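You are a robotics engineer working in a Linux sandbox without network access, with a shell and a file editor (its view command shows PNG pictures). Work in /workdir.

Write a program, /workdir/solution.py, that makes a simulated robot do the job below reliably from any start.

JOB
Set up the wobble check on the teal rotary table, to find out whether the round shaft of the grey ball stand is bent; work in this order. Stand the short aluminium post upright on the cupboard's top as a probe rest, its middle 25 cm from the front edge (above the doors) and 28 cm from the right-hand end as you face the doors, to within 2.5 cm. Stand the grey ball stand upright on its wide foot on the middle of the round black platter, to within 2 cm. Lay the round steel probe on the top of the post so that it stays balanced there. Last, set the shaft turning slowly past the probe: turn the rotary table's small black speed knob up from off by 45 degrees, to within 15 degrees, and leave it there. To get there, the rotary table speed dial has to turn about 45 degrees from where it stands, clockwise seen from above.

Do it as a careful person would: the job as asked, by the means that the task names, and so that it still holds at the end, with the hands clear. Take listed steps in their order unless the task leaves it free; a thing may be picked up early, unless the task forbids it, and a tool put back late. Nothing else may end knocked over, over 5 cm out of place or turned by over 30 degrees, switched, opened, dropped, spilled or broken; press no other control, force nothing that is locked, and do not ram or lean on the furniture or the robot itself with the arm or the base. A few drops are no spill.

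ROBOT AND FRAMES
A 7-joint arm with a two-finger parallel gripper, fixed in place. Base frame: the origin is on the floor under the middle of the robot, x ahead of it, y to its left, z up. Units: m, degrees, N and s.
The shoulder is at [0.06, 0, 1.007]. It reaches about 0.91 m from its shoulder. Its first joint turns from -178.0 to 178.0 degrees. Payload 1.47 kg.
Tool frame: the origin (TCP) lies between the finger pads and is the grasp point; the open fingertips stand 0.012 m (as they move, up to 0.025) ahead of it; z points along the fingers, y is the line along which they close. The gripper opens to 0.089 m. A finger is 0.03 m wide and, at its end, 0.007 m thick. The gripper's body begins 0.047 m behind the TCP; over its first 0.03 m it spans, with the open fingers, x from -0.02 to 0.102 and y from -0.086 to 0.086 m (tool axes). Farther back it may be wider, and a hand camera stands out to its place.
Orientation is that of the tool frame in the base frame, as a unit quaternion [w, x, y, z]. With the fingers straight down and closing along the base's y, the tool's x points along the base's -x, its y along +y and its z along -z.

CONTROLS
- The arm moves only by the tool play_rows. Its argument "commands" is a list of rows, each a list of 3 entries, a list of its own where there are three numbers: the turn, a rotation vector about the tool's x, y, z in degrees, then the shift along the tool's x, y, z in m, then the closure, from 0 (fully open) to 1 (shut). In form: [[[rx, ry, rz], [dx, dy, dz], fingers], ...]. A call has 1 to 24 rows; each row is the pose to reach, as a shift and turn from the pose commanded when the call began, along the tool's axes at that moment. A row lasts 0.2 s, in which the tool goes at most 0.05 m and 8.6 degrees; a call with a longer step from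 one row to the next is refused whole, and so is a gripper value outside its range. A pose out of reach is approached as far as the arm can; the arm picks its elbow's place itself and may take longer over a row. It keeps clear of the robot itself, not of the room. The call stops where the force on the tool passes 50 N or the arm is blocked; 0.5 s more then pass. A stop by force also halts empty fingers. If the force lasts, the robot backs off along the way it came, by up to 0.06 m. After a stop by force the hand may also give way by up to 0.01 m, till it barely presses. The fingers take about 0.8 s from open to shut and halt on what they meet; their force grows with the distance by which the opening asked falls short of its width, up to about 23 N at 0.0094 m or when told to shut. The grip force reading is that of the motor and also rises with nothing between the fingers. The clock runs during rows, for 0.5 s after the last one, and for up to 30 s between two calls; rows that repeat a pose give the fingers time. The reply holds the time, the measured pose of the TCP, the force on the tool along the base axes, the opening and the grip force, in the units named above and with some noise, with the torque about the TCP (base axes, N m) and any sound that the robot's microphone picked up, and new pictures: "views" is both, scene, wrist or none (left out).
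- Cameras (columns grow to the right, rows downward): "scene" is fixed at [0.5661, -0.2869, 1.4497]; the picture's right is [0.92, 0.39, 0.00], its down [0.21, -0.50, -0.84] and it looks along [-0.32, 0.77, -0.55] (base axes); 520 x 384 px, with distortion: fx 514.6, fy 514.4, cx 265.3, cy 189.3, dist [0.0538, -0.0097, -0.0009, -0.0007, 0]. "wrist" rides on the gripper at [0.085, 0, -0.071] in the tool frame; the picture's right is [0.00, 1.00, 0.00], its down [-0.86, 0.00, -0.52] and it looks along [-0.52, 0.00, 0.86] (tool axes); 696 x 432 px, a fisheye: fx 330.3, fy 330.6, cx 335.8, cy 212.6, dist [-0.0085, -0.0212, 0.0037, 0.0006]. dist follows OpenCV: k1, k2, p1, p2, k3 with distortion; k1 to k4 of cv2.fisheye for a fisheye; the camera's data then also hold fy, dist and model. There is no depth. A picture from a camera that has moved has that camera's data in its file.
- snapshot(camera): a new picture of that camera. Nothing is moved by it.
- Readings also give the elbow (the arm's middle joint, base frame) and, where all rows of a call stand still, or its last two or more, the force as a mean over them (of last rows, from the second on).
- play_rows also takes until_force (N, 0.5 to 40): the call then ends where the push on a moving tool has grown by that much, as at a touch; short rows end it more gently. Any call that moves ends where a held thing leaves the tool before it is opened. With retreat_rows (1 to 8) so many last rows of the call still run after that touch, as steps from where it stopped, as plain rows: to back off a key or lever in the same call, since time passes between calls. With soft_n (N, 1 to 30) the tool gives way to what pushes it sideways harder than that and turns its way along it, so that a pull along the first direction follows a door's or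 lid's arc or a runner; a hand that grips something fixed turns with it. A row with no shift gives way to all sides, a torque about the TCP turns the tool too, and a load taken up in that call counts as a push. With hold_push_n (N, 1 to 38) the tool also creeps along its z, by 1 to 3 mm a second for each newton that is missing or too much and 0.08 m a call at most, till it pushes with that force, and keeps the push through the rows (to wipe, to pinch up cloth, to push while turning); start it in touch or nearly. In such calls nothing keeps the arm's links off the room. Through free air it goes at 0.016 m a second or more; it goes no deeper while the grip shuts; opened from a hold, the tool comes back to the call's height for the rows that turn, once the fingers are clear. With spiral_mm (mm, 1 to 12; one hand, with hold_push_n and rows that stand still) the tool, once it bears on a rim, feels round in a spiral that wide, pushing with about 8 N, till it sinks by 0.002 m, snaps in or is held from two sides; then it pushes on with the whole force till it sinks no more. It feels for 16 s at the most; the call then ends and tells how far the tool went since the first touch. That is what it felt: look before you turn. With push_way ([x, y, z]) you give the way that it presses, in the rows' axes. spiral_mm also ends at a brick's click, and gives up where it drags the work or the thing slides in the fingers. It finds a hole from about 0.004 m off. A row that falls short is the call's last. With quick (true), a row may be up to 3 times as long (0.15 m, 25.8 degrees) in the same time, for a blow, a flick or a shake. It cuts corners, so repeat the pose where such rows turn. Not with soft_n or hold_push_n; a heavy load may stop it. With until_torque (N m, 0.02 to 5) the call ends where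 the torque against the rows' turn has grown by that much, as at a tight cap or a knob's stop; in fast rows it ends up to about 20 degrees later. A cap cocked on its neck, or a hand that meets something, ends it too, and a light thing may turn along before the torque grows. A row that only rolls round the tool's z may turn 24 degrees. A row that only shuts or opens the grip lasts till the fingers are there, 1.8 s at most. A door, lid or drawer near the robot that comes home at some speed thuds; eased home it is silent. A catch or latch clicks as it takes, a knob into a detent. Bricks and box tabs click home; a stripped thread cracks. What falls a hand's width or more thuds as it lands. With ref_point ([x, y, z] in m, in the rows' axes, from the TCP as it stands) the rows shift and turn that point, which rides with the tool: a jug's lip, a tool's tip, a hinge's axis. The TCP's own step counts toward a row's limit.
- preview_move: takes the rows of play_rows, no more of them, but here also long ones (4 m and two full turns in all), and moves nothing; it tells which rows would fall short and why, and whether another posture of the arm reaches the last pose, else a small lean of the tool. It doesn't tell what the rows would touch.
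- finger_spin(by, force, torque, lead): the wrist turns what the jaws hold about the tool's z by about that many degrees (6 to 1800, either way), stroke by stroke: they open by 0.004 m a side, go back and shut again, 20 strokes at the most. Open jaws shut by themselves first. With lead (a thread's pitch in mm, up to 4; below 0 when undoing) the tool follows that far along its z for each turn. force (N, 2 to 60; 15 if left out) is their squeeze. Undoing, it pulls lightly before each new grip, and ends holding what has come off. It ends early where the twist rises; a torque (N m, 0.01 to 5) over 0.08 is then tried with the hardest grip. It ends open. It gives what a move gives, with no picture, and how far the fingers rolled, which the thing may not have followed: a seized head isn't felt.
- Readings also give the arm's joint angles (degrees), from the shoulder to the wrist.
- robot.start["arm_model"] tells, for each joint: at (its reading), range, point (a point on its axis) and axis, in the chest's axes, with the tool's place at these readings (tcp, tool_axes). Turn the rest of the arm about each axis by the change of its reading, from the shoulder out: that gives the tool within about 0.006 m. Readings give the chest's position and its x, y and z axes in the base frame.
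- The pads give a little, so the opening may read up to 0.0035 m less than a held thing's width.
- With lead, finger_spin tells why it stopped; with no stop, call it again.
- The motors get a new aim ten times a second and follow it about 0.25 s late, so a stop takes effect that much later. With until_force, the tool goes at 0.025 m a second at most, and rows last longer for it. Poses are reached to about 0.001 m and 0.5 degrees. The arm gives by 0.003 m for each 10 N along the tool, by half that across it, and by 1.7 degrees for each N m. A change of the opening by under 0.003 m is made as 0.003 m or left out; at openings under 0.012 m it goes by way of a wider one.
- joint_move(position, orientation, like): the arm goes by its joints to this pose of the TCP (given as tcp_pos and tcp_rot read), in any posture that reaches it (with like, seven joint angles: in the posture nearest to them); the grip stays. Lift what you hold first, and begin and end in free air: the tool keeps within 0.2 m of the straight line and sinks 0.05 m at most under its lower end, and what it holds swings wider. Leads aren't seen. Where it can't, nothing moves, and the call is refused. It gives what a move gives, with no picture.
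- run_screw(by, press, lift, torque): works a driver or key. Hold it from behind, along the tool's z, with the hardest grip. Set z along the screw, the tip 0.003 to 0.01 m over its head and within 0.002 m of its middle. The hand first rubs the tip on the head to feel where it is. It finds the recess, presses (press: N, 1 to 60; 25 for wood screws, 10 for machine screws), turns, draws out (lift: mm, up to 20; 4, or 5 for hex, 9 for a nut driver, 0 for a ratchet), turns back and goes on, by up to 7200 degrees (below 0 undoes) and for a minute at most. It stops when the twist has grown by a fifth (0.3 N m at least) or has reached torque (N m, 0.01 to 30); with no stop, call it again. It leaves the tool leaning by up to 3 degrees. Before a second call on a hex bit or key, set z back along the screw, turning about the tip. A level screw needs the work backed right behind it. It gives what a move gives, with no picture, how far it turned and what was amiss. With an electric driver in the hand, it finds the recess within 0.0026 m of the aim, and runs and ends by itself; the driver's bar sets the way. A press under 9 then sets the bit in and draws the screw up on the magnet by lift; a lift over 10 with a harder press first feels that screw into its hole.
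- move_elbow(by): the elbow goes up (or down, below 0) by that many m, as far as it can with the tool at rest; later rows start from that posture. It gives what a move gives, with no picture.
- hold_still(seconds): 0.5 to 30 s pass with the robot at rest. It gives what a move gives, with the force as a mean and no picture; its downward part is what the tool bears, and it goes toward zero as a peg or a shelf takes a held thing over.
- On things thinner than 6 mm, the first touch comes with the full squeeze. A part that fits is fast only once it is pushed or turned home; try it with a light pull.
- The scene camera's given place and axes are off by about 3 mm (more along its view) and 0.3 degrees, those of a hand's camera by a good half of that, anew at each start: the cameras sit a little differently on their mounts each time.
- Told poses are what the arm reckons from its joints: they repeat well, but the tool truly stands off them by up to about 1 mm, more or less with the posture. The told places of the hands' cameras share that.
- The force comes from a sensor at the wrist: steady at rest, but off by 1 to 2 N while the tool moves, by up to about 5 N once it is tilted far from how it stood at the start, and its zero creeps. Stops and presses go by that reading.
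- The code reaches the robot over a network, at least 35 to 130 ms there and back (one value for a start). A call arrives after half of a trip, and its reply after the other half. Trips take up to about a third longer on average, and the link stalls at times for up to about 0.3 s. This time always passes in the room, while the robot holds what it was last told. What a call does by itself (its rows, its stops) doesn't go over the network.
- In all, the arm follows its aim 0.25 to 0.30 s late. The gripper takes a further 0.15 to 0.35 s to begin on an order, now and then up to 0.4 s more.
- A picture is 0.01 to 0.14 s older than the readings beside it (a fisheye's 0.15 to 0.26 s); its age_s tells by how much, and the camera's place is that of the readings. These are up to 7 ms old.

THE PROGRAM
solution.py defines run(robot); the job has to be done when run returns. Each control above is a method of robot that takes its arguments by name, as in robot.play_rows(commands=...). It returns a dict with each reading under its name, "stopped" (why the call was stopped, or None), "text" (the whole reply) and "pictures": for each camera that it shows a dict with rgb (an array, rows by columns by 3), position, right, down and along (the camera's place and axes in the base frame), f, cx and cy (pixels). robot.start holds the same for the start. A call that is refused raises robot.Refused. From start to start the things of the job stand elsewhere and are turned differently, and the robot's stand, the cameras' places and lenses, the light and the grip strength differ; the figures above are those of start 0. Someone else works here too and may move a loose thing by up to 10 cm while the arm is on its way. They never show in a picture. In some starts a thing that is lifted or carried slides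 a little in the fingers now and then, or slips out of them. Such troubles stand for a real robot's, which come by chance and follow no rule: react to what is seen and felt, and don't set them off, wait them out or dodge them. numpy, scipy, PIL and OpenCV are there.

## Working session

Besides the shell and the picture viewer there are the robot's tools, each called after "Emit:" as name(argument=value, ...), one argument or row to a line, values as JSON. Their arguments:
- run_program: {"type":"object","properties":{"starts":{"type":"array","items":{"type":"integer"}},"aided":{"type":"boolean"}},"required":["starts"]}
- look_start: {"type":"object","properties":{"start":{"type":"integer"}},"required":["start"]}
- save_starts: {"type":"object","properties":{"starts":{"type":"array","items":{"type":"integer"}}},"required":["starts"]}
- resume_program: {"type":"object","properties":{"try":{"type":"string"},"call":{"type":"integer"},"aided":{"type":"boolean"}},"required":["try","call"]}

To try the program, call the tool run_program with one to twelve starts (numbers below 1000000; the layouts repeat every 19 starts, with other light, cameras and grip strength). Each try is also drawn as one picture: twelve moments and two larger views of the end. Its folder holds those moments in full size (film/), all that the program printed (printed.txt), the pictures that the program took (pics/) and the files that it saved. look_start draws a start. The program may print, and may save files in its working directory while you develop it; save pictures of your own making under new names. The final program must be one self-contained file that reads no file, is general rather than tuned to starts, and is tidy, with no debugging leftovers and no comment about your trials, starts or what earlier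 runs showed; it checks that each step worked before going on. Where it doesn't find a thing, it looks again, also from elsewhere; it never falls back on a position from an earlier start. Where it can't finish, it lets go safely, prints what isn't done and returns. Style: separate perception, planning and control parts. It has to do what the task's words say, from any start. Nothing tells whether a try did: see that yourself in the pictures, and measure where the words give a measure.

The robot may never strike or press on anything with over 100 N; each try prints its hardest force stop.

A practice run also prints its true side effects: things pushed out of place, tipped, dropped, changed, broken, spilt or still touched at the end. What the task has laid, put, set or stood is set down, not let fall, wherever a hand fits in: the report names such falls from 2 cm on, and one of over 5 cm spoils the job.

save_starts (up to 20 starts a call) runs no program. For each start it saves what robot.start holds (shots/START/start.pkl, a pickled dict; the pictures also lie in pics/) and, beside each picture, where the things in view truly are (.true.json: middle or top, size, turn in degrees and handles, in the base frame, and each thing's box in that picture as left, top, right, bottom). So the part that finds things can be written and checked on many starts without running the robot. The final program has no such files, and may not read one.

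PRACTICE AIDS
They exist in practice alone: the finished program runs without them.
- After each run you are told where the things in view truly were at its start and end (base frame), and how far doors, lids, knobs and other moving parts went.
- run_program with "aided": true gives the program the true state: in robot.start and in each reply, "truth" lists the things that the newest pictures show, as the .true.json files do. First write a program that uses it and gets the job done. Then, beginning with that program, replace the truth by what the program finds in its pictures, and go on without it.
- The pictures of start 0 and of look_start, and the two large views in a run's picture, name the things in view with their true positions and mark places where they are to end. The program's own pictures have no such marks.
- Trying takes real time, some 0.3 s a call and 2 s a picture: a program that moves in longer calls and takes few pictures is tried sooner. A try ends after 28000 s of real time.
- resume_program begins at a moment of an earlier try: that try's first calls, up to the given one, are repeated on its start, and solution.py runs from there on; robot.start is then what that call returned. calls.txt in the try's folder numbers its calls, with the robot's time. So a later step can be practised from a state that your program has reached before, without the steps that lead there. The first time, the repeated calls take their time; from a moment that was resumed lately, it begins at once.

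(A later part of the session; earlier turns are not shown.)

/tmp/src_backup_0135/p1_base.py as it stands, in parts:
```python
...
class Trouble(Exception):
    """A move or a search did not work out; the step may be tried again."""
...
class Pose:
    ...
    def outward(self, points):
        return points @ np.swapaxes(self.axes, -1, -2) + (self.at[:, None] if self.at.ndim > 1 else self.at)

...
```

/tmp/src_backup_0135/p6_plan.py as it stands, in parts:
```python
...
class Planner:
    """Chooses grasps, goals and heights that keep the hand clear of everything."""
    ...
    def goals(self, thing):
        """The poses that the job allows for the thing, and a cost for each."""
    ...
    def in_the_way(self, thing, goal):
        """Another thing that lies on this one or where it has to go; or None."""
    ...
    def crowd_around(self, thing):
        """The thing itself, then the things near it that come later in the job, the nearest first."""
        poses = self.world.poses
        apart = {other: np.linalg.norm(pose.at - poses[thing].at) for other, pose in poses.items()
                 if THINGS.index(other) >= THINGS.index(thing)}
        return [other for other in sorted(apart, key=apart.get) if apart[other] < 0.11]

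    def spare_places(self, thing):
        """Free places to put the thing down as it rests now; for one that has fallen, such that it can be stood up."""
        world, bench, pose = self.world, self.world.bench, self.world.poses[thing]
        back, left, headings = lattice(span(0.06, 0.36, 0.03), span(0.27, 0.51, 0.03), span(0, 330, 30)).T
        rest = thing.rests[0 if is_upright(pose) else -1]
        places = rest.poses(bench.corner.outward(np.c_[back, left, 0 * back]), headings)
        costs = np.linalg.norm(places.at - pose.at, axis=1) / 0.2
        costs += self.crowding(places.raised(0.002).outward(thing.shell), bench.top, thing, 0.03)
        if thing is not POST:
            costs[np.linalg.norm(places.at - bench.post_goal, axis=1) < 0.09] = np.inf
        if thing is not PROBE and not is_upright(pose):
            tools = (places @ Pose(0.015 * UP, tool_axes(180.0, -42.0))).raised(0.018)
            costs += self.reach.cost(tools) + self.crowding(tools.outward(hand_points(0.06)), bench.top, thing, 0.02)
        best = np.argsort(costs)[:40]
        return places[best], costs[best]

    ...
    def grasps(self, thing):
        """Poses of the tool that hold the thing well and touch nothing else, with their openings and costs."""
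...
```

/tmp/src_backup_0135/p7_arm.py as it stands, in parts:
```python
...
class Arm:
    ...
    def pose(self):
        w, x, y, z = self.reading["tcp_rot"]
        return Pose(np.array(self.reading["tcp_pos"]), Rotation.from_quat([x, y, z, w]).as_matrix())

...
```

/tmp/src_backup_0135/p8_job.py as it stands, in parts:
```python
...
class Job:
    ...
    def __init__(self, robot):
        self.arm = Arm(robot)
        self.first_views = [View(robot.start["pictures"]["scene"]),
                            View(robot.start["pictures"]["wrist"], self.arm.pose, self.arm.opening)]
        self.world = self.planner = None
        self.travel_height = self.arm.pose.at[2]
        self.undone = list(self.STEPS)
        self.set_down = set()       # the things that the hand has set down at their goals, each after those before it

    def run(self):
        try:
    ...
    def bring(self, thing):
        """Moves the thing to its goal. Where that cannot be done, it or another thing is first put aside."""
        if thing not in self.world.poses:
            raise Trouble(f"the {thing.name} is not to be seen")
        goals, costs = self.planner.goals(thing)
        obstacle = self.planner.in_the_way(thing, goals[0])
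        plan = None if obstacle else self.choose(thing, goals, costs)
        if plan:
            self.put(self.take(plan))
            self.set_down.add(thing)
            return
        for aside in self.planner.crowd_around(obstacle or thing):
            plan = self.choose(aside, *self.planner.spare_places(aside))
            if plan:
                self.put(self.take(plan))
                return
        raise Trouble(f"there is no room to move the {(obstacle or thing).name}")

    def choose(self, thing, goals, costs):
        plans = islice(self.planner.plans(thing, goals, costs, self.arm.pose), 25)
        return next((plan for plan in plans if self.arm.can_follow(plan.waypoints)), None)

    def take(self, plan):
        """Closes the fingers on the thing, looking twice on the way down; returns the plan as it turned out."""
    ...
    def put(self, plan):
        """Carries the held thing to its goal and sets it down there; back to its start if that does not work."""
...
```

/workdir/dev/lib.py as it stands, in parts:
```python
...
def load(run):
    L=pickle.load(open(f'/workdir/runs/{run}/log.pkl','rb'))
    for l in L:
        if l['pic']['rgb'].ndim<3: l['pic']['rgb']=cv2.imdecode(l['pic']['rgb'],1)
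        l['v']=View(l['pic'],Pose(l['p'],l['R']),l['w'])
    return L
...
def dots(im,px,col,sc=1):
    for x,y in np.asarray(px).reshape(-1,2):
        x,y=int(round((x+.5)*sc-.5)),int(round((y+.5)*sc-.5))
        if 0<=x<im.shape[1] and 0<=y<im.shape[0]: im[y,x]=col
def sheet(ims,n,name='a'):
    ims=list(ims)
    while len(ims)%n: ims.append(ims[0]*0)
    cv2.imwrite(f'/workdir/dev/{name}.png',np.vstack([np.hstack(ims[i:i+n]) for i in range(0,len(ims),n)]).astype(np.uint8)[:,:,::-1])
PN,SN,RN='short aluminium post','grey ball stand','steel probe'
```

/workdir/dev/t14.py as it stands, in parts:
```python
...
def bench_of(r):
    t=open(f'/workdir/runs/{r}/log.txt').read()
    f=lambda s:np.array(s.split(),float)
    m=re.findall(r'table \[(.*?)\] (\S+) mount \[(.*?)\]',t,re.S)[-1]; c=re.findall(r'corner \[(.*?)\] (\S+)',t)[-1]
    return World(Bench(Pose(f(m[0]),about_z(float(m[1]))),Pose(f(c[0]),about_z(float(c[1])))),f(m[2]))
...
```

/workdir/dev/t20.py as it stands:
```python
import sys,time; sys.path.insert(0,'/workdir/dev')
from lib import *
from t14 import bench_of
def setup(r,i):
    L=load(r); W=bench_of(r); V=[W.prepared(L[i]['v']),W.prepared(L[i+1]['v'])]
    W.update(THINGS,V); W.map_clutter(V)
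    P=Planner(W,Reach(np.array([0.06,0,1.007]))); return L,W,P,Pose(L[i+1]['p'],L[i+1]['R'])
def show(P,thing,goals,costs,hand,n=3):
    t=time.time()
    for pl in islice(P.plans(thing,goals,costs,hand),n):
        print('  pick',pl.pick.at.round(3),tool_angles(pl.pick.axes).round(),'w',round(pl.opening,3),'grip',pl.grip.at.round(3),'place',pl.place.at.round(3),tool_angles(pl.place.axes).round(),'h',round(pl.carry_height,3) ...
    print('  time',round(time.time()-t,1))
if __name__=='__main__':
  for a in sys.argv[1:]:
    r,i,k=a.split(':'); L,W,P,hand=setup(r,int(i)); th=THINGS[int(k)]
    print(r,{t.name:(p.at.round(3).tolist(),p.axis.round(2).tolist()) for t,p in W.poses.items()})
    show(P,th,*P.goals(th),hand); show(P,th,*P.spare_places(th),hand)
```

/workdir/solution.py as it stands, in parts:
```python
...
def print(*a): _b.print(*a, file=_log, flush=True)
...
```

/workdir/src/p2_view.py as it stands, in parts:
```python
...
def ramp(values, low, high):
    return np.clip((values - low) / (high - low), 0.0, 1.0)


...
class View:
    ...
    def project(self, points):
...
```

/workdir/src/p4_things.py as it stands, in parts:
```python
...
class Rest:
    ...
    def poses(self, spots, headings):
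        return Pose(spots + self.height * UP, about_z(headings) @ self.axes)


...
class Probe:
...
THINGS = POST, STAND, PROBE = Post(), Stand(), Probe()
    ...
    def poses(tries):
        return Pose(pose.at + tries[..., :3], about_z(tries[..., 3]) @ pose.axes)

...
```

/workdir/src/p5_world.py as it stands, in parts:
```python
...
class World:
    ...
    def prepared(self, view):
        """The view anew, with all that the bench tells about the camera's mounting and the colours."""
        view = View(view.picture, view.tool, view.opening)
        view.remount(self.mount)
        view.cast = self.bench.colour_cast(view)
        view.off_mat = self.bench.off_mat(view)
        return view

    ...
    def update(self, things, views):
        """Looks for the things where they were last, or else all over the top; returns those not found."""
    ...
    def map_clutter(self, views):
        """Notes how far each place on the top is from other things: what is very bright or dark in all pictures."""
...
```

```bash
cd /workdir; for f in $(grep -l "slipped" runs/01[349]*/log.txt); do echo "== $f"; grep -B2 "slipped" $f | cut -c1-150 | sed 's/<bring<work//; s/ q\[.*\]//' ; grep -A12 "slipped" $f | grep "search" | cut -c1-90; done
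```

```text
== runs/013_start103/log.txt
37 set_opening<close_on<take<bring t80.8 p[0.4572,0.3971,0.8667] a[120.0,-0.0,0.0] F[-0.3,0.0,0.1] w0.0256   
38 rise_to<carry<put<bring t83.5 p[0.4574,0.3963,0.9936] a[120.0,0.0,-0.0] F[-0.1,-0.3,-0.2] w0.0 STOP stopped in row 9: the h
Trouble: the ball stand slipped out of the fingers.
      search ball stand 2s [0.414,0.451,0.85] ax[0.0,0.0,1.0] 0.92 | [0.414,0.451,0.85] ax
== runs/013_start108/log.txt
72 set_opening<close_on<take<bring t145.3 p[0.3537,0.3999,0.8476] a[87.0,-0.0,-0.0] F[-0.6,-0.1,1.6] w0.0156   
73 rise_to<carry<put<bring t146.8 p[0.3534,0.3999,0.9165] a[87.0,-0.0,-0.0] F[-0.2,0.2,0.0] w0.0 STOP stopped in row 5: the he
Trouble: the probe slipped out of the fingers.
      search probe 4s [0.349,0.391,0.826] ax[0.01,1.0,0.0] 0.88 | [0.35,0.392,0.826] ax[-0
== runs/013_start109/log.txt
61 set_opening<close_on<take<bring t132.7 p[0.3969,0.4116,0.8469] a[43.0,-0.0,-0.0] F[0.1,0.1,0.0] w0.016   
62 rise_to<carry<put<bring t134.3 p[0.3972,0.411,0.9175] a[43.0,-0.0,-0.0] F[0.2,0.2,-0.3] w0.0 STOP stopped in row 6: the held
Trouble: the probe slipped out of the fingers.
      search probe 3s [0.43,0.365,0.827] ax[0.74,0.67,0.0] 0.81 | [0.428,0.367,0.827] ax[0
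== runs/014_start117/log.txt
61 set_opening<close_on<take<bring t127.2 p[0.3643,0.3337,0.8472] a[58.0,0.0,-0.0] F[0.8,-0.2,-0.1] w0.0159   
62 rise_to<carry<put<bring t128.5 p[0.3638,0.3335,0.9013] a[58.0,0.0,-0.0] F[0.6,-0.2,-0.4] w0.0 STOP stopped in row 4: the h
Trouble: the probe slipped out of the fingers.
      search probe 5s [0.362,0.329,0.833] ax[0.57,0.82,0.0] 0.88 | [0.362,0.328,0.833] ax[
== runs/014_start168/log.txt
62 set_opening<close_on<take<bring t126.2 p[0.3443,0.2711,0.8478] a[47.0,0.0,0.0] F[0.4,0.2,0.0] w0.016   
63 rise_to<carry<put<bring t127.5 p[0.3447,0.2712,0.9049] a[47.0,0.0,0.0] F[0.2,-0.1,-0.4] w0.0 STOP stopped in row 4: the 
Trouble: the probe slipped out of the fingers.
      search ball stand 4s [0.567,0.243,0.913] ax[0.0,0.0,1.0] 0.79 | [0.566,0.244,0.913] 
      search probe 7s [0.339,0.271,0.826] ax[0.69,0.72,0.0] 0.79 | [0.339,0.271,0.826] ax[
== runs/014_start206/log.txt
74 rise_to<carry<put<bring t145.7 p[0.3437,0.2717,0.9381] a[48.0,0.0,-0.0] F[0.1,0.4,-1.1] w0.0159   
75 move<carry<put<bring t147.2 p[0.3808,0.2899,0.9378] a[22.0,0.0,-0.0] F[0.2,0.4,0.0] w0.0 STOP stopped in row 4: the held th
Trouble: the probe slipped out of the fingers.
--
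92 set_opening<close_on<take<bring t179.5 p[0.3579,0.2796,0.8489] a[36.0,5.0,-0.0] F[0.3,0.4,0.2] w0.0156   
93 rise_to<carry<put<bring t181.5 p[0.3588,0.2791,0.9347] a[36.0,5.0,-0.0] F[0.0,0.2,-0.2] w0.0 STOP stopped in row 7: the h
Trouble: the probe slipped out of the fingers.
      search probe 4s [0.36,0.279,0.827] ax[0.8,0.6,0.0] 0.82 | [0.36,0.279,0.827] ax[0.8,
      search probe 7s [0.359,0.275,0.827] ax[0.81,0.58,0.0] 0.85 | [0.359,0.276,0.827] ax[
== runs/019_start406/log.txt
72 set_opening<close_on<take<bring t157.6 p[0.3089,0.4223,0.8474] a[80.0,0.0,0.0] F[-0.1,-0.1,0.1] w0.0157   
73 rise_to<carry<put<bring t159.1 p[0.3087,0.4221,0.9028] a[80.0,0.0,0.0] F[0.1,0.3,0.0] w0.0 STOP stopped in row 5: the held 
Trouble: the probe slipped out of the fingers.
      search probe 3s [0.341,0.417,0.831] ax[0.15,0.99,0.0] 0.90 | [0.343,0.416,0.831] ax[
== runs/019_start407/log.txt
61 set_opening<close_on<take<bring t126.0 p[0.3944,0.3922,0.8481] a[100.0,0.0,0.0] F[-0.6,0.2,0.1] w0.0156   
62 rise_to<carry<put<bring t127.8 p[0.3946,0.392,0.9372] a[100.0,0.0,-0.0] F[-0.6,0.0,0.0] w0.0 STOP stopped in row 7: the hel
Trouble: the probe slipped out of the fingers.
      search probe 5s [0.393,0.394,0.831] ax[-0.16,0.99,0.0] 0.94 | [0.392,0.393,0.831] ax
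```

```bash
cd /workdir; cat > dev/t34.py <<'EOF'
import sys,time; sys.path.insert(0,'/workdir/dev')
from t20 import *
L,W,P,hand=setup('018_start45',10)
print(len(P.grasps(STAND)[2]))
print('post aside'); show(P,POST,*P.spare_places(POST),hand,2)
post=W.poses.pop(POST); print(len(P.grasps(STAND)[2]))
show(P,STAND,*P.spare_places(STAND),hand,2)
EOF
OMP_NUM_THREADS=1 python3 dev/t34.py
```

```text
0
post aside
  pick [0.528 0.351 0.887] [90. 20. -0.] w 0.07 grip [0.    0.    0.028] place [0.576 0.371 0.887] [90. 20. -0.] h 0.969
  pick [0.528 0.351 0.904] [90.  0. -0.] w 0.07 grip [0.    0.    0.045] place [0.516 0.431 0.904] [90.  0. -0.] h 0.976
  time 1.3
572
  pick [0.489 0.361 0.846] [93.  2.  0.] w 0.054 grip [-0.012  0.     0.014] place [0.322 0.409 0.846] [150.   2.   0.] h 0.948
  pick [0.489 0.361 0.846] [93.  2.  0.] w 0.054 grip [-0.012  0.     0.014] place [0.328 0.385 0.846] [120.   2.   0.] h 0.948
  time 1.6
```

```bash
cd /workdir; python3 - <<'EOF'
def sub(p,a,b):
    s=open(p).read(); assert s.count(a)==1,(p,a,s.count(a)); open(p,'w').write(s.replace(a,b))
sub('src/p6_plan.py','''        """The thing itself, then the things near it that come later in the job, the nearest first."""
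        poses = self.world.poses
        apart = {other: np.linalg.norm(pose.at - poses[thing].at) for other, pose in poses.items()
                 if THINGS.index(other) >= THINGS.index(thing)}
        return [other for other in sorted(apart, key=apart.get) if apart[other] < 0.11]
''','''        """The thing itself, then the things near it; last those that come before it in the job, if they box it in."""
        poses = self.world.poses
        apart = {other: np.linalg.norm(pose.at - poses[thing].at) for other, pose in poses.items()}
        near = [other for other in sorted(apart, key=apart.get) if apart[other] < 0.11]
        earlier = [other for other in near if THINGS.index(other) < THINGS.index(thing)]
        yield from (other for other in near if other not in earlier)
        yield from (other for other in earlier if self.boxes_in(other, thing))

    def boxes_in(self, other, thing):
        """Whether the thing would be much easier to grasp without the other one."""
        emptier = copy(self.world)
        emptier.poses = {key: pose for key, pose in self.world.poses.items() if key is not other}
        now, without = (Planner(world, self.reach).grasps(thing)[2].min(initial=np.inf)
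                        for world in (self.world, emptier))
        return without < now - 3
''')
sub('src/p6_plan.py','''        if thing is not POST:
            costs[np.linalg''','''        for other in set(world.poses) - {thing}:
            costs += ramp(np.linalg.norm(places.at - world.poses[other].at, axis=1), 0.13, 0.07)
        if thing is not POST:
            costs[np.linalg''')
sub('src/p8_job.py','''        obstacle = self.planner.in_the_way(thing, goals[0])
        plan = None if obstacle else self.choose(thing, goals, costs)
''','''        freed, self.freed = self.freed, None
        waiting = freed is not thing and freed in self.world.poses      # it must go before it is boxed in again
        obstacle = freed if waiting else self.planner.in_the_way(thing, goals[0])
        plan = None if obstacle else self.choose(thing, goals, costs)
''')
sub('src/p8_job.py','''        for aside in self.planner.crowd_around(obstacle or thing):
            plan = self.choose(aside, *self.planner.spare_places(aside))
            if plan:
                self.put(self.take(plan))
                return
        raise Trouble(f"there is no room to move the {(obstacle or thing).name}")
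''','''        stuck = obstacle or thing
        for aside in self.planner.crowd_around(stuck):
            plan = self.choose(aside, *self.planner.spare_places(aside))
            if plan:
                self.freed = stuck
                self.put(self.take(plan))
                self.freed = None if aside is stuck else stuck
                return
        raise Trouble(f"there is no room to move the {stuck.name}")
''')
sub('src/p8_job.py','''each after those before it
''','''each after those before it
        self.freed = None           # a thing that could not be grasped, and for which room has just been made
''')
EOF
cat > dev/t34.py <<'EOF'
import sys,time; sys.path.insert(0,'/workdir/dev')
from t20 import *
L,W,P,hand=setup('018_start45',10)
print([t.name for t in P.crowd_around(STAND)])
print('post aside'); show(P,POST,*P.spare_places(POST),hand,2)
EOF
OMP_NUM_THREADS=1 python3 dev/t34.py; dev/build.sh dev dev/hook_tight.txt
```

```text
['ball stand', 'probe', 'post']
post aside
  pick [0.528 0.351 0.887] [90. 20. -0.] w 0.07 grip [0.    0.    0.028] place [0.606 0.401 0.887] [90. 20. -0.] h 0.959
  pick [0.528 0.351 0.887] [90. 20. -0.] w 0.07 grip [0.    0.    0.028] place [0.606 0.401 0.887] [60. 20. -0.] h 0.929
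  time 1.4
1725 solution.py
```

Emit:
run_program(
  starts=[45,46,47,48,49,50],
  aided=true,
)

```text
start 45: the program ran to its end; ended at 567 s after 250 calls; force stops 0; side effects: peg tipped; picture: runs/027_start45/film.png
truly, at the start (base frame, m): short aluminium post middle [0.579, 0.227, 0.924], turned 111.0 degrees; side cupboard top top [0.506, 0.72, 0.82], turned -90.0 degrees; grey ball stand middle [0.494, 0.42, 0.851], turned -73.0 degrees; platter top top [0.525, 0.22, 0.884], turned 180.0 degrees; steel probe middle [0.4, 0.401, 0.828], turned -76.0 degrees; short post top top [0.579, 0.227, 0.964], turned 99.0 degrees; rotary table speed dial middle [0.4, 0.22, 0.887], turned to 0.0 degrees (shut 0.0, open 180.0); rotary table platter middle [0.525, 0.22, 0.88], turned to -0.0 degrees (shut 0.0, open 360.0); rotary table middle [0.48, 0.22, 0.847], turned 180.0 degrees
truly, at the end (base frame, m): short aluminium post middle [0.526, 0.349, 0.86], turned 90.0 degrees; side cupboard top top [0.506, 0.72, 0.82], turned -90.0 degrees; grey ball stand middle [0.496, 0.489, 0.839], turned 118.0 degrees; platter top top [0.525, 0.22, 0.884], turned 180.0 degrees; steel probe middle [0.379, 0.397, 0.828], turned -74.0 degrees; short post top top [0.526, 0.349, 0.9], turned 78.0 degrees; rotary table speed dial middle [0.4, 0.22, 0.887], turned to 0.0 degrees (shut 0.0, open 180.0); rotary table platter middle [0.525, 0.22, 0.88], turned to -0.0 degrees (shut 0.0, open 360.0); rotary table middle [0.48, 0.22, 0.847], turned 180.0 degrees; rotary table plug middle [0.738, 0.36, 0.95], turned -90.0 degrees; rotary table cord middle [0.681, 0.304, 0.845]; charger plug middle [0.738, 0.5, 0.95], turned -90.0 degrees; right charger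 spring contact middle [0.387, 0.52, 0.844], slid to -0.0 (shut 0.0, open 0.003); charger cord middle [0.619, 0.528, 0.84]; battery charger middle [0.413, 0.546, 0.833], turned 175.0 degrees; left charger spring contact middle [0.392, 0.576, 0.844], slid to -0.0 (shut 0.0, open 0.003)
truly, parts that move: rotary table speed dial turns from 0 (shut) to 180 (open) degrees: 0 at the start, 0 to 0 on the way, 0 at the end; rotary table platter turns from 0 (shut) to 360 (open) degrees: -0 at the start, -0 to -0 on the way, -0 at the end; right charger spring contact slides from 0 (shut) to 3 (open) mm: -0 at the start, -0 to -0 on the way, -0 at the end; left charger spring contact slides from 0 (shut) to 3 (open) mm: -0 at the start, -0 to -0 on the way, -0 at the end
ball stand is not where it was see; FORCED ball stand [-0.092  0.105]; fingers met something on their way; fingers met something on their way; arm did not get where it should.; fingers met something on their way; arm did not get where it should.; fingers met something on their way; fingers met something on their way; arm did not get where it should.; fingers met something on their way; arm did not get where it should 1 slips

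start 46: the program ran to its end; ended at 620 s after 295 calls; force stops 0; side effects: probe tipped; picture: runs/027_start46/film.png
truly, at the start (base frame, m): short aluminium post middle [0.497, 0.219, 0.924], turned -71.0 degrees; side cupboard top top [0.506, 0.72, 0.82], turned -90.0 degrees; grey ball stand middle [0.457, 0.398, 0.851], turned -79.0 degrees; platter top top [0.525, 0.22, 0.884], turned 180.0 degrees; steel probe middle [0.392, 0.39, 0.828], turned 101.0 degrees; short post top top [0.497, 0.219, 0.964], turned -83.0 degrees; rotary table speed dial middle [0.4, 0.22, 0.887], turned to 0.0 degrees (shut 0.0, open 180.0); right charger spring contact middle [0.396, 0.512, 0.844], slid to -0.0 (shut 0.0, open 0.003); battery charger middle [0.42, 0.54, 0.833], turned -180.0 degrees; rotary table middle [0.48, 0.22, 0.847], turned 180.0 degrees; rotary table platter middle [0.525, 0.22, 0.88], turned to 0.0 degrees (shut 0.0, open 360.0)
truly, at the end (base frame, m): short aluminium post middle [0.525, 0.35, 0.86], turned -90.0 degrees; side cupboard top top [0.506, 0.72, 0.82], turned -90.0 degrees; grey ball stand middle [0.524, 0.218, 0.915], turned -105.0 degrees; platter top top [0.525, 0.22, 0.884], turned 179.0 degrees; steel probe middle [0.409, 0.331, 0.857], turned 91.0 degrees; short post top top [0.525, 0.35, 0.9], turned -102.0 degrees; rotary table speed dial middle [0.4, 0.22, 0.887], turned to 0.0 degrees (shut 0.0, open 180.0); rotary table platter middle [0.525, 0.22, 0.88], turned to -0.9 degrees (shut 0.0, open 360.0); rotary table middle [0.48, 0.22, 0.847], turned 180.0 degrees; rotary table plug middle [0.738, 0.36, 0.95], turned -90.0 degrees; rotary table cord middle [0.681, 0.304, 0.845]; right charger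 spring contact middle [0.395, 0.513, 0.844], slid to -0.0 (shut 0.0, open 0.003); charger plug middle [0.738, 0.5, 0.95], turned -90.0 degrees; battery charger middle [0.419, 0.541, 0.833], turned -180.0 degrees; charger cord middle [0.623, 0.53, 0.84]; left charger spring contact middle [0.395, 0.569, 0.844], slid to -0.0 (shut 0.0, open 0.003)
truly, parts that move: rotary table speed dial turns from 0 (shut) to 180 (open) degrees: 0 at the start, 0 to 0 on the way, 0 at the end; right charger spring contact slides from 0 (shut) to 3 (open) mm: -0 at the start, -0 to -0 on the way, -0 at the end; rotary table platter turns from 0 (shut) to 360 (open) degrees: 0 at the start, -1.1 to 0 on the way, -0.9 at the end; left charger spring contact slides from 0 (shut) to 3 (open) mm: -0 at the start, -0 to -0 on the way, -0 at the end; right side cupboard door turns from 0 (shut) to 108 (open) degrees: 0 at the start, 0 to 0 on the way, 0 at the end
FORCED ball stand [-0.04  0.08]; FORCED probe [-0.114  0.111]; fingers met something on their way; fingers met something on their way; fingers met something on their way; fingers met something on their way; fingers met something on their way; fingers met something on their way; probe is not where it was seen.; fingers met something on their way; fingers met something on their way; Not done: laying the probe on the ;  2 slips

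start 47: the program ran to its end; ended at 321 s after 155 calls; force stops 0; side effects: none; picture: runs/027_start47/film.png
truly, at the start (base frame, m): short aluminium post middle [0.522, 0.154, 0.924], turned -53.0 degrees; side cupboard top top [0.506, 0.67, 0.82], turned -90.0 degrees; grey ball stand middle [0.446, 0.327, 0.851], turned 107.0 degrees; platter top top [0.525, 0.17, 0.884], turned 180.0 degrees; steel probe middle [0.371, 0.333, 0.828], turned 110.0 degrees; short post top top [0.522, 0.154, 0.964], turned -65.0 degrees; rotary table speed dial middle [0.4, 0.17, 0.887], turned to 0.0 degrees (shut 0.0, open 180.0); rotary table platter middle [0.525, 0.17, 0.88], turned to 0.0 degrees (shut 0.0, open 360.0); rotary table middle [0.48, 0.17, 0.847], turned 180.0 degrees
truly, at the end (base frame, m): short aluminium post middle [0.526, 0.303, 0.86], turned 0.0 degrees; side cupboard top top [0.506, 0.67, 0.82], turned -90.0 degrees; grey ball stand middle [0.522, 0.167, 0.915], turned -7.0 degrees; platter top top [0.525, 0.17, 0.884], turned -176.0 degrees; steel probe middle [0.528, 0.302, 0.908], turned 90.0 degrees; short post top top [0.526, 0.303, 0.9], turned -12.0 degrees; rotary table speed dial middle [0.4, 0.17, 0.887], turned to 45.2 degrees (shut 0.0, open 180.0); rotary table platter middle [0.525, 0.17, 0.88], turned to 3.8 degrees (shut 0.0, open 360.0); rotary table middle [0.48, 0.17, 0.847], turned 180.0 degrees; rotary table plug middle [0.738, 0.31, 0.95], turned -90.0 degrees; rotary table cord middle [0.681, 0.254, 0.845]; charger plug middle [0.738, 0.45, 0.95], turned -90.0 degrees; right charger spring contact middle [0.396, 0.462, 0.844], slid to -0.0 (shut 0.0, open 0.003); battery charger middle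 [0.42, 0.49, 0.833], turned 180.0 degrees; charger cord middle [0.624, 0.48, 0.84]; left charger spring contact middle [0.396, 0.518, 0.844], slid to -0.0 (shut 0.0, open 0.003)
truly, parts that move: rotary table speed dial turns from 0 (shut) to 180 (open) degrees: 0 at the start, 0 to 45.2 on the way, 45.2 at the end; rotary table platter turns from 0 (shut) to 360 (open) degrees: 0 at the start, -0.4 to 3.8 on the way, 3.8 at the end; right charger spring contact slides from 0 (shut) to 3 (open) mm: -0 at the start, -0 to -0 on the way, -0 at the end; left charger spring contact slides from 0 (shut) to 3 (open) mm: -0 at the start, -0 to -0 on the way, -0 at the end; right side cupboard door turns from 0 (shut) to 108 (open) degrees: 0 at the start, 0 to 0 on the way, 0 at the end
FORCED ball stand [-0.079  0.105]; ball stand is not where it was see; FORCED probe [-0.049  0.111]; The wobble check is set up.; real 274; 3 slips

start 48: the program ran to its end; ended at 244 s after 126 calls; force stops 0; side effects: none; picture: runs/027_start48/film.png
truly, at the start (base frame, m): short aluminium post middle [0.519, 0.277, 0.924], turned 84.0 degrees; side cupboard top top [0.506, 0.72, 0.82], turned -90.0 degrees; grey ball stand middle [0.462, 0.382, 0.851], turned -148.0 degrees; platter top top [0.525, 0.22, 0.884], turned 180.0 degrees; steel probe middle [0.384, 0.402, 0.828], turned -86.0 degrees; short post top top [0.519, 0.277, 0.964], turned 72.0 degrees; rotary table speed dial middle [0.4, 0.22, 0.887], turned to 0.0 degrees (shut 0.0, open 180.0); rotary table platter middle [0.525, 0.22, 0.88], turned to -0.0 degrees (shut 0.0, open 360.0); rotary table middle [0.48, 0.22, 0.847], turned 180.0 degrees
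truly, at the end (base frame, m): short aluminium post middle [0.526, 0.348, 0.86], turned 90.0 degrees; side cupboard top top [0.506, 0.72, 0.82], turned -90.0 degrees; grey ball stand middle [0.526, 0.217, 0.915], turned -180.0 degrees; platter top top [0.525, 0.22, 0.884], turned -180.0 degrees; steel probe middle [0.528, 0.344, 0.908], turned -90.0 degrees; short post top top [0.526, 0.348, 0.9], turned 78.0 degrees; rotary table speed dial middle [0.4, 0.22, 0.887], turned to 44.1 degrees (shut 0.0, open 180.0); rotary table platter middle [0.525, 0.22, 0.88], turned to 0.3 degrees (shut 0.0, open 360.0); rotary table middle [0.48, 0.22, 0.847], turned 180.0 degrees; rotary table plug middle [0.738, 0.36, 0.95], turned -90.0 degrees; rotary table cord middle [0.681, 0.304, 0.845]; charger plug middle [0.738, 0.5, 0.95], turned -90.0 degrees; right charger spring contact middle [0.396, 0.512, 0.844], slid to -0.0 (shut 0.0, open 0.003); battery charger middle [0.42, 0.54, 0.833], turned 180.0 degrees; charger cord middle [0.624, 0.53, 0.84]; left charger spring contact middle [0.397, 0.568, 0.844], slid to -0.0 (shut 0.0, open 0.003)
truly, parts that move: rotary table speed dial turns from 0 (shut) to 180 (open) degrees: 0 at the start, 0 to 44.1 on the way, 44.1 at the end; rotary table platter turns from 0 (shut) to 360 (open) degrees: -0 at the start, -0 to 0.4 on the way, 0.3 at the end; right charger spring contact slides from 0 (shut) to 3 (open) mm: -0 at the start, -0 to -0 on the way, -0 at the end; left charger spring contact slides from 0 (shut) to 3 (open) mm: -0 at the start, -0 to -0 on the way, -0 at the end; right side cupboard door turns from 0 (shut) to 108 (open) degrees: 0 at the start, 0 to 0 on the way, 0 at the end
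FORCED ball stand [-0.07   0.084]; The wobble check is set up.; real 215; 2 slips

start 49: the program ran to its end; ended at 538 s after 245 calls; force stops 0; side effects: probe tipped; picture: runs/027_start49/film.png
truly, at the start (base frame, m): short aluminium post middle [0.5, 0.263, 0.924], turned 147.0 degrees; side cupboard top top [0.506, 0.72, 0.82], turned -90.0 degrees; grey ball stand middle [0.439, 0.352, 0.851], turned 84.0 degrees; platter top top [0.525, 0.22, 0.884], turned 180.0 degrees; steel probe middle [0.315, 0.389, 0.828], turned 145.0 degrees; short post top top [0.5, 0.263, 0.964], turned 135.0 degrees; rotary table speed dial middle [0.4, 0.22, 0.887], turned to 0.0 degrees (shut 0.0, open 180.0); rotary table platter middle [0.525, 0.22, 0.88], turned to -0.0 degrees (shut 0.0, open 360.0); rotary table middle [0.48, 0.22, 0.847], turned 180.0 degrees
truly, at the end (base frame, m): short aluminium post middle [0.525, 0.35, 0.86], turned -180.0 degrees; side cupboard top top [0.506, 0.72, 0.82], turned -90.0 degrees; grey ball stand middle [0.526, 0.22, 0.915], turned 56.0 degrees; steel probe middle [0.426, 0.339, 0.854], turned 90.0 degrees; short post top top [0.525, 0.35, 0.9], turned 168.0 degrees; rotary table speed dial middle [0.4, 0.22, 0.887], turned to 0.0 degrees (shut 0.0, open 180.0); rotary table platter middle [0.525, 0.22, 0.88], turned to -0.3 degrees (shut 0.0, open 360.0); rotary table middle [0.48, 0.22, 0.847], turned 180.0 degrees; rotary table plug middle [0.738, 0.36, 0.95], turned -90.0 degrees; rotary table cord middle [0.681, 0.304, 0.845]; charger plug middle [0.738, 0.5, 0.95], turned -90.0 degrees; battery charger middle [0.42, 0.54, 0.833], turned 180.0 degrees; charger cord middle [0.624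, 0.53, 0.84]; left charger spring contact middle [0.397, 0.568, 0.844], slid to -0.0 (shut 0.0, open 0.003); white rechargeable battery middle [0.37, 0.672, 0.831], turned 180.0 degrees; lab beaker middle [0.62, 0.72, 0.867], turned -90.0 degrees
truly, parts that move: rotary table speed dial turns from 0 (shut) to 180 (open) degrees: 0 at the start, 0 to 0 on the way, 0 at the end; rotary table platter turns from 0 (shut) to 360 (open) degrees: -0 at the start, -0.6 to -0 on the way, -0.3 at the end; left charger spring contact slides from 0 (shut) to 3 (open) mm: -0 at the start, -0 to -0 on the way, -0 at the end; right charger spring contact slides from 0 (shut) to 3 (open) mm: -0 at the start, -0 to -0 on the way, -0 at the end; right side cupboard door turns from 0 (shut) to 108 (open) degrees: 0 at the start, 0 to 0 on the way, 0 at the end
FORCED ball stand [-0.112  0.112]; FORCED probe [-0.101  0.123]; probe is not where it was seen.; probe is not to be seen.; probe is not where it was seen.; probe is not to be seen.; probe is not where it was seen.; probe is not to be seen.; probe is not where it was seen.; probe is not to be seen.; probe is not where it was seen.; Not done: laying the probe on the ; real 513; 2 slips

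start 50: the program ran to its end; ended at 279 s after 140 calls; force stops 0; side effects: none; picture: runs/027_start50/film.png
truly, at the start (base frame, m): short aluminium post middle [0.522, 0.246, 0.924], turned 132.0 degrees; side cupboard top top [0.506, 0.72, 0.82], turned -90.0 degrees; grey ball stand middle [0.482, 0.429, 0.851], turned -77.0 degrees; platter top top [0.525, 0.22, 0.884], turned 180.0 degrees; steel probe middle [0.368, 0.394, 0.828], turned 13.0 degrees; short post top top [0.522, 0.246, 0.964], turned 120.0 degrees; rotary table speed dial middle [0.4, 0.22, 0.887], turned to 0.0 degrees (shut 0.0, open 180.0); rotary table platter middle [0.525, 0.22, 0.88], turned to -0.0 degrees (shut 0.0, open 360.0); rotary table middle [0.48, 0.22, 0.847], turned 180.0 degrees; rotary table plug middle [0.738, 0.36, 0.95], turned -90.0 degrees; battery charger middle [0.42, 0.54, 0.833], turned 180.0 degrees
truly, at the end (base frame, m): short aluminium post middle [0.526, 0.352, 0.86], turned -180.0 degrees; side cupboard top top [0.506, 0.72, 0.82], turned -90.0 degrees; grey ball stand middle [0.529, 0.22, 0.915], turned -104.0 degrees; platter top top [0.525, 0.22, 0.884], turned -179.0 degrees; steel probe middle [0.527, 0.354, 0.908], turned -90.0 degrees; short post top top [0.526, 0.352, 0.9], turned 168.0 degrees; rotary table speed dial middle [0.4, 0.22, 0.887], turned to 43.6 degrees (shut 0.0, open 180.0); rotary table platter middle [0.525, 0.22, 0.88], turned to 1.0 degrees (shut 0.0, open 360.0); rotary table middle [0.48, 0.22, 0.847], turned 180.0 degrees; rotary table plug middle [0.738, 0.36, 0.95], turned -90.0 degrees; rotary table cord middle [0.681, 0.304, 0.845]; charger plug middle [0.738, 0.5, 0.95], turned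 -90.0 degrees; right charger spring contact middle [0.397, 0.514, 0.844], slid to -0.0 (shut 0.0, open 0.003); battery charger middle [0.421, 0.542, 0.833], turned -180.0 degrees; charger cord middle [0.624, 0.531, 0.84]
truly, parts that move: rotary table speed dial turns from 0 (shut) to 180 (open) degrees: 0 at the start, 0 to 43.6 on the way, 43.6 at the end; rotary table platter turns from 0 (shut) to 360 (open) degrees: -0 at the start, -0.3 to 1 on the way, 1 at the end; left charger spring contact slides from 0 (shut) to 3 (open) mm: -0 at the start, -0 to -0 on the way, -0 at the end; right charger spring contact slides from 0 (shut) to 3 (open) mm: -0 at the start, -0 to -0 on the way, -0 at the end
FORCED ball stand [-0.089  0.087]; ball stand is not where it was see; FORCED probe [-0.049  0.09 ]; The wobble check is set up.; real 263; 2 slips
```

```bash
cd /workdir; grep -v "preview\|views_from" runs/027_start45/log.txt | sed -n '/FORCED/,$p' | sed 's/<bring<work//; s/ q\[.*\]//; s/view<look<take//' | cut -c1-165 | grep -v "^[0-9]* move<take\|rise_to" | head -48; python3 - <<'EOF'
import sys; sys.path.insert(0,'/workdir/dev')
from t20 import *
r='027_start45'; L=load(r); W=bench_of(r)
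I=[i for i,l in enumerate(L) if 'survey' in l['tag']]
i=I[8]; print(I[:14]); V=[W.prepared(L[i]['v']),W.prepared(L[i+1]['v'])]; W.update(THINGS,V); W.map_clutter(V)
ims=[]
for v in V:
    im=np.clip(v.rgb*1.2,0,255); cells=np.argwhere(W.clutter==0)*W.MAP_STEP
    dots(im,v.project(W.bench.corner.outward(np.c_[cells,0.015+0*cells[:,0]])),(255,0,0)); ims.append(im)
sheet(ims,2)
EOF
```

```text
FORCED ball stand [-0.092  0.105]
52 set_opening<_drop_carry<put<bring t114.8 p[0.4325,0.3253,0.9693] a[75.0,5.0,0.0] F[0.0,-0.1,0.1] w0.0361   
Trouble: the ball stand slipped out of the fingers.
      refit post [0.526,0.349,0.86] ax[0.0,0.0,1.0] 0.77
      refit probe [0.393,0.389,0.828] ax[0.12,0.99,0.0] 0.12
      search ball stand 2s [0.496,0.478,0.839] ax[-0.93,-0.3,-0.23] 0.83 | [0.495,0.477,0.839] ax[-0.93,-0.29,-0.23] 0.83 | [0.504,0.479,0.839] ax[0.95,0.21,-0.23] 0
      found ball stand [0.496,0.478,0.839] ax[-0.93,-0.3,-0.23]
      search probe 4s [0.379,0.396,0.828] ax[-0.25,0.97,0.0] 0.93 | [0.379,0.396,0.828] ax[-0.23,0.97,0.0] 0.93 | [0.379,0.397,0.828] ax[-0.25,0.97,0.0] 0.92
      found probe [0.379,0.396,0.828] ax[-0.25,0.97,0.0]
61 SNAP 16   P[0.526,0.349,0.86]/90/0 S[0.495,0.478,0.839]/126/103 R[0.379,0.397,0.828]/-74/154
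      refit ball stand [0.495,0.478,0.839] ax[-0.92,-0.32,-0.23] 0.87
63 SNAP 17   P[0.526,0.349,0.86]/90/0 S[0.495,0.478,0.839]/126/103 R[0.379,0.397,0.828]/-74/154
      refit ball stand [0.497,0.478,0.839] ax[-0.91,-0.33,-0.23] 0.87
64 feel_down<take t146.2 p[0.4788,0.4733,0.8729] a[19.0,59.0,0.0] F[2.1,0.9,-3.2] w0.0543   
65 feel_down<take t148.6 p[0.4796,0.473,0.8624] a[19.0,59.0,0.0] F[2.2,0.2,-2.5] w0.0543 STOP stopped in row 9: the force on the tool changed by as much a  
66 feel_down<take t149.9 p[0.479,0.4726,0.8621] a[19.0,59.0,0.0] F[2.1,0.7,-2.4] w0.0543 STOP stopped in row 3: the force on the tool changed by as much a  
Trouble: the fingers met something on their way to the ball stand.
      refit post [0.527,0.349,0.86] ax[0.0,0.0,1.0] 0.77
      refit ball stand [0.495,0.477,0.839] ax[-0.93,-0.28,-0.23] 0.83
      refit probe [0.38,0.396,0.828] ax[-0.26,0.97,0.0] 0.96
75 SNAP 20   P[0.526,0.349,0.86]/90/0 S[0.495,0.478,0.839]/126/103 R[0.379,0.397,0.828]/-74/154
77 SNAP 21   P[0.526,0.349,0.86]/90/0 S[0.495,0.478,0.839]/126/103 R[0.379,0.397,0.828]/-74/154
      refit ball stand [0.498,0.477,0.839] ax[-0.91,-0.33,-0.23] 0.90
78 feel_down<take t175.9 p[0.4659,0.4719,0.882] a[12.0,54.0,-19.0] F[1.9,1.4,-4.3] w0.0384   
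79 feel_down<take t178.3 p[0.4657,0.4724,0.8743] a[12.0,54.0,-19.0] F[1.8,1.8,-3.8] w0.0384 STOP stopped in row 9: the force on the tool changed by as much a  
80 feel_down<take t179.7 p[0.4656,0.4724,0.8742] a[12.0,54.0,-19.0] F[2.0,1.5,-3.9] w0.0384 STOP stopped in row 4: the force on the tool changed by as much a  
Trouble: the fingers met something on their way to the ball stand.
      refit post [0.527,0.349,0.86] ax[0.0,0.0,1.0] 0.77
      refit ball stand [0.495,0.477,0.839] ax[-0.93,-0.29,-0.23] 0.82
      refit probe [0.379,0.396,0.828] ax[-0.28,0.96,0.0] 0.94
89 SNAP 24   P[0.526,0.349,0.86]/90/0 S[0.495,0.478,0.839]/126/103 R[0.379,0.397,0.828]/-74/154
      refit ball stand [0.494,0.477,0.839] ax[-0.94,-0.26,-0.23] 0.92
91 SNAP 25   P[0.526,0.349,0.86]/90/0 S[0.495,0.478,0.839]/126/103 R[0.379,0.397,0.828]/-74/154
      refit ball stand [0.497,0.477,0.839] ax[-0.93,-0.28,-0.23] 0.91
92 feel_down<take t203.8 p[0.4791,0.4725,0.8776] a[17.0,59.0,10.0] F[2.0,0.6,-3.2] w0.038   
93 feel_down<take t207.9 p[0.4788,0.472,0.8553] a[17.0,58.0,10.0] F[2.2,0.5,-2.1] w0.038 STOP stopped in row 18: the force on the tool changed by as much   
94 feel_down<take t209.5 p[0.4786,0.473,0.8551] a[17.0,58.0,10.0] F[1.8,0.7,-2.8] w0.038 STOP stopped in row 4: the force on the tool changed by as much a  
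96 set_opening<close_on<take<bring t211.8 p[0.478,0.4715,0.8561] a[18.0,59.0,10.0] F[1.9,0.6,-2.7] w0.0258   
98 move<carry<_drop_carry<put t217.5 p[0.504,0.344,1.0102] a[-24.0,10.0,6.0] F[0.4,0.2,-1.2] w0.0258   SHORT
99 move<carry<_drop_carry<put t220.1 p[0.4782,0.4722,1.0102] a[17.0,58.0,10.0] F[2.3,0.4,-3.3] w0.0258   
100 feel_down<carry<_drop_carry<put t225.6 p[0.478,0.4725,0.9156] a[17.0,58.0,10.0] F[1.8,0.5,-3.3] w0.0255   
101 feel_down<carry<_drop_carry<put t227.5 p[0.4795,0.4722,0.8915] a[18.0,59.0,9.0] F[2.0,0.3,-3.2] w0.0255   
102 feel_down<carry<_drop_carry<put t232.9 p[0.4783,0.4731,0.8558] a[18.0,59.0,10.0] F[1.9,0.4,-2.8] w0.0255   
103 feel_down<carry<_drop_carry<put t234.2 p[0.479,0.4727,0.8559] a[18.0,59.0,10.0] F[2.1,0.7,-2.2] w0.0255 STOP stopped in row 3: the force on the tool changed by a
104 feel_down<carry<_drop_carry<put t235.6 p[0.4786,0.4723,0.8559] a[18.0,59.0,10.0] F[1.8,0.1,-2.0] w0.0255 STOP stopped in row 4: the force on the tool changed by 
105 set_opening<release<carry<_drop_carry t236.9 p[0.4786,0.4724,0.8558] a[18.0,59.0,10.0] F[2.4,0.3,-2.8] w0.0315   
106 set_opening<release<carry<_drop_carry t238.2 p[0.4786,0.4724,0.8559] a[18.0,59.0,10.0] F[1.9,0.2,-2.9] w0.0395   
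Trouble: the arm did not get where it should.
[0, 1, 2, 3, 6, 7, 10, 11, 14, 15, 18, 19, 22, 23]
```

View /workdir/dev/a.png

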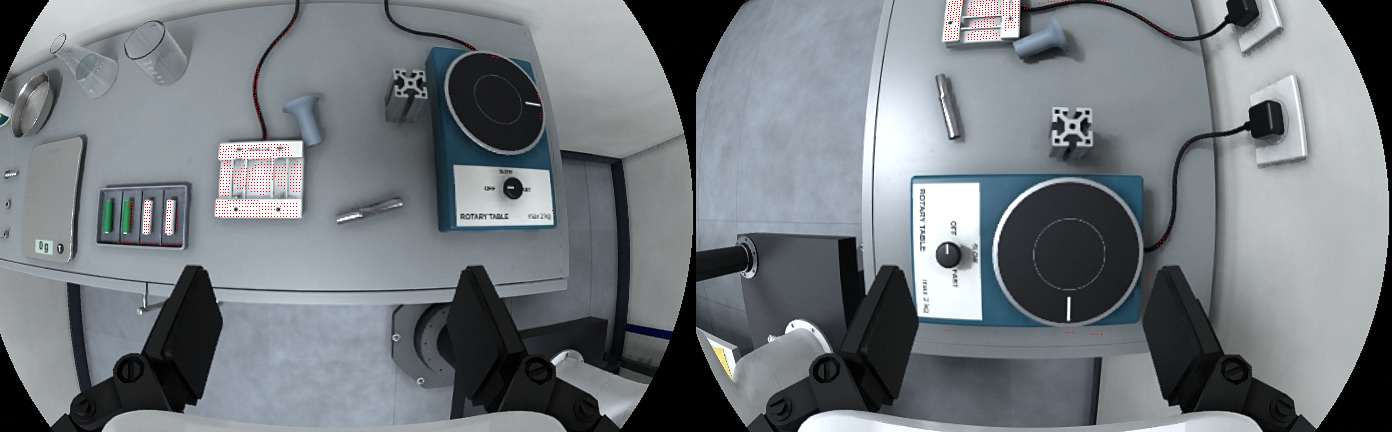

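```bash
cd /workdir; grep -h "SHORT" -B2 runs/027_start45/log.txt | cut -c1-170 | head -12; grep -l SHORT runs/0[12]*/log.txt; echo; grep -v "preview\|views_from" runs/027_start46/log.txt | sed -n '/FORCED probe/,$p' | sed 's/<bring<work//; s/ q\[.*\]//; s/view<look<take//; s/P\[.*R\[/R[/' | cut -c1-135 | grep -v "^[0-9]* move<take\|rise_to\|refit post\|refit ball" | head -24; python3 - <<'EOF'
import sys; sys.path.insert(0,'/workdir/dev')
from t20 import *
ims=[]
for r in ('027_start46','027_start49','018_start42'):
    L=load(r); W=bench_of(r)
    I=[i for i,l in enumerate(L) if 'survey' in l['tag'] and l['truth'][RN]['centre'][2]>0.84 and l['truth'][RN]['centre'][2]<0.89][:6]; print(r,I,[L[i]['truth'][RN] for i in I[:1]])
    for i in (I+I)[:6]:
        v=W.prepared(L[i]['v']); c=np.array(L[i]['truth'][RN]['centre'])
        x,y=v.project(c[None])[0].astype(int); im=cv2.getRectSubPix(v.rgb,(100,100),(float(x),float(y)))
        ims.append(cv2.resize(np.clip(im*1.3,0,255),None,fx=2,fy=2))
sheet(ims,6)
EOF
```

```text
96 set_opening<close_on<take<bring t211.8 p[0.478,0.4715,0.8561] a[18.0,59.0,10.0] F[1.9,0.6,-2.7] w0.0258 q[81,40,-18,119,54,-36,-1]   
97 rise_to<carry<_drop_carry<put t214.7 p[0.4771,0.4717,1.01] a[18.0,59.0,10.0] F[1.7,0.6,-3.9] w0.0258 q[89,25,-25,104,102,-29,-59]   
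98 move<carry<_drop_carry<put t217.5 p[0.504,0.344,1.0102] a[-24.0,10.0,6.0] F[0.4,0.2,-1.2] w0.0258 q[39,57,12,23,163,-92,-113]   SHORT
--
137 set_opening<close_on<take<bring t304.8 p[0.4693,0.4678,0.8584] a[21.0,54.0,19.0] F[2.1,-0.1,-1.6] w0.0255 q[110,48,-59,111,156,9,-86]   
138 rise_to<carry<_drop_carry<put t308.4 p[0.4693,0.4667,1.0216] a[21.0,54.0,19.0] F[2.1,-0.1,-2.1] w0.0255 q[98,20,-42,103,133,-16,-87]   
139 move<carry<_drop_carry<put t311.9 p[0.5036,0.3134,1.0209] a[-37.0,-6.0,9.0] F[0.2,-0.2,0.1] w0.0255 q[27,56,24,24,167,-95,-105]   SHORT
--
192 set_opening<close_on<take<bring t430.3 p[0.4769,0.4796,0.8525] a[17.0,59.0,10.0] F[2.1,0.7,-3.2] w0.0255 q[84,42,-20,116,58,-35,-2]   
193 rise_to<carry<_drop_carry<put t433.1 p[0.4768,0.4802,1.0097] a[17.0,59.0,10.0] F[1.9,0.5,-3.3] w0.0255 q[87,27,-24,100,106,-31,-62]   
194 move<carry<_drop_carry<put t436.6 p[0.5018,0.3481,1.0106] a[-24.0,10.0,6.0] F[0.4,0.7,-1.2] w0.0255 q[38,56,20,25,155,-91,-110]   SHORT
--
runs/012_start23/log.txt
runs/012_start29/log.txt
runs/012_start31/log.txt
runs/012_start37/log.txt
runs/018_start42/log.txt
runs/027_start45/log.txt
runs/027_start46/log.txt
runs/027_start49/log.txt
runs/027_start50/log.txt

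FORCED probe [-0.114  0.111]
81 set_opening<_drop_carry<put<bring t165.8 p[0.4096,0.3308,0.9392] a[90.0,0.0,-0.0] F[0.6,0.4,-0.3] w0.0276   
Trouble: the probe slipped out of the fingers.
      search probe 5s [0.474,0.516,0.828] ax[-0.03,1.0,0.0] 0.46 | [0.396,0.524,0.828] ax[0.03,1.0,0.0] 0.42 | [0.67,0.313,0.828] ax[0.
      found probe None
      search probe 3s [0.516,0.544,0.828] ax[0.96,0.28,0.0] 0.49 | [0.66,0.271,0.828] ax[0.03,1.0,0.0] 0.46 | [0.477,0.52,0.828] ax[0.0
      found probe None
      search probe 3s [0.475,0.544,0.828] ax[0.03,1.0,0.0] 0.69 | [0.472,0.565,0.828] ax[-0.08,1.0,0.0] 0.61 | [0.392,0.566,0.828] ax[-
      found probe [0.475,0.544,0.828] ax[0.03,1.0,0.0]
99 SNAP 24   R[0.409,0.331,0.857]/91/54
      refit probe [0.474,0.551,0.828] ax[-0.01,1.0,0.0] 0.60
101 SNAP 25   R[0.409,0.331,0.857]/91/54
      refit probe [0.475,0.551,0.828] ax[-0.03,1.0,0.0] 0.55
102 feel_down<take t211.2 p[0.4736,0.5511,0.8694] a[90.0,10.0,0.0] F[-0.5,0.2,0.3] w0.046 STOP stopped in row 6: the force on the tool 
103 feel_down<take t212.5 p[0.4731,0.5513,0.8695] a[90.0,10.0,0.0] F[-0.5,-0.1,0.9] w0.046 STOP stopped in row 4: the force on the tool
Trouble: the fingers met something on their way to the probe.
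      refit probe [0.471,0.555,0.828] ax[0.02,1.0,0.0] 0.37
      search probe 3s [0.473,0.518,0.828] ax[-0.07,1.0,0.0] 0.47 | [0.505,0.543,0.828] ax[0.99,0.13,0.0] 0.41 | [0.67,0.314,0.828] ax[0
      found probe None
      search probe 3s [0.66,0.27,0.828] ax[-0.02,1.0,0.0] 0.49 | [0.513,0.545,0.828] ax[0.95,0.31,0.0] 0.46 | [0.475,0.525,0.828] ax[0.
      found probe None
      search probe 2s [0.473,0.544,0.828] ax[0.05,1.0,0.0] 0.73 | [0.473,0.561,0.828] ax[-0.06,1.0,0.0] 0.63 | [0.391,0.565,0.828] ax[-
      found probe [0.473,0.544,0.828] ax[0.05,1.0,0.0]
121 SNAP 32   R[0.409,0.331,0.857]/91/54
027_start46 [18, 19, 20, 21, 22, 23] [{'name': 'steel probe', 'centre': [0.409, 0.331, 0.857], 'size': [0.088, 0.016, 0.016], 'yaw': 91.0, 'tilt': 54, 'foot_top_z': [0.818, 0.896]}]
027_start49 [18, 19, 20, 21, 22, 23] [{'name': 'steel probe', 'centre': [0.426, 0.339, 0.854], 'size': [0.088, 0.016, 0.016], 'yaw': 90.0, 'tilt': 50, 'foot_top_z': [0.817, 0.891]}]
018_start42 [22, 23, 24, 25, 26, 27] [{'name': 'steel probe', 'centre': [0.446, 0.321, 0.861], 'size': [0.088, 0.016, 0.016], 'yaw': 96.0, 'tilt': 62, 'foot_top_z': [0.818, 0.904]}]
```

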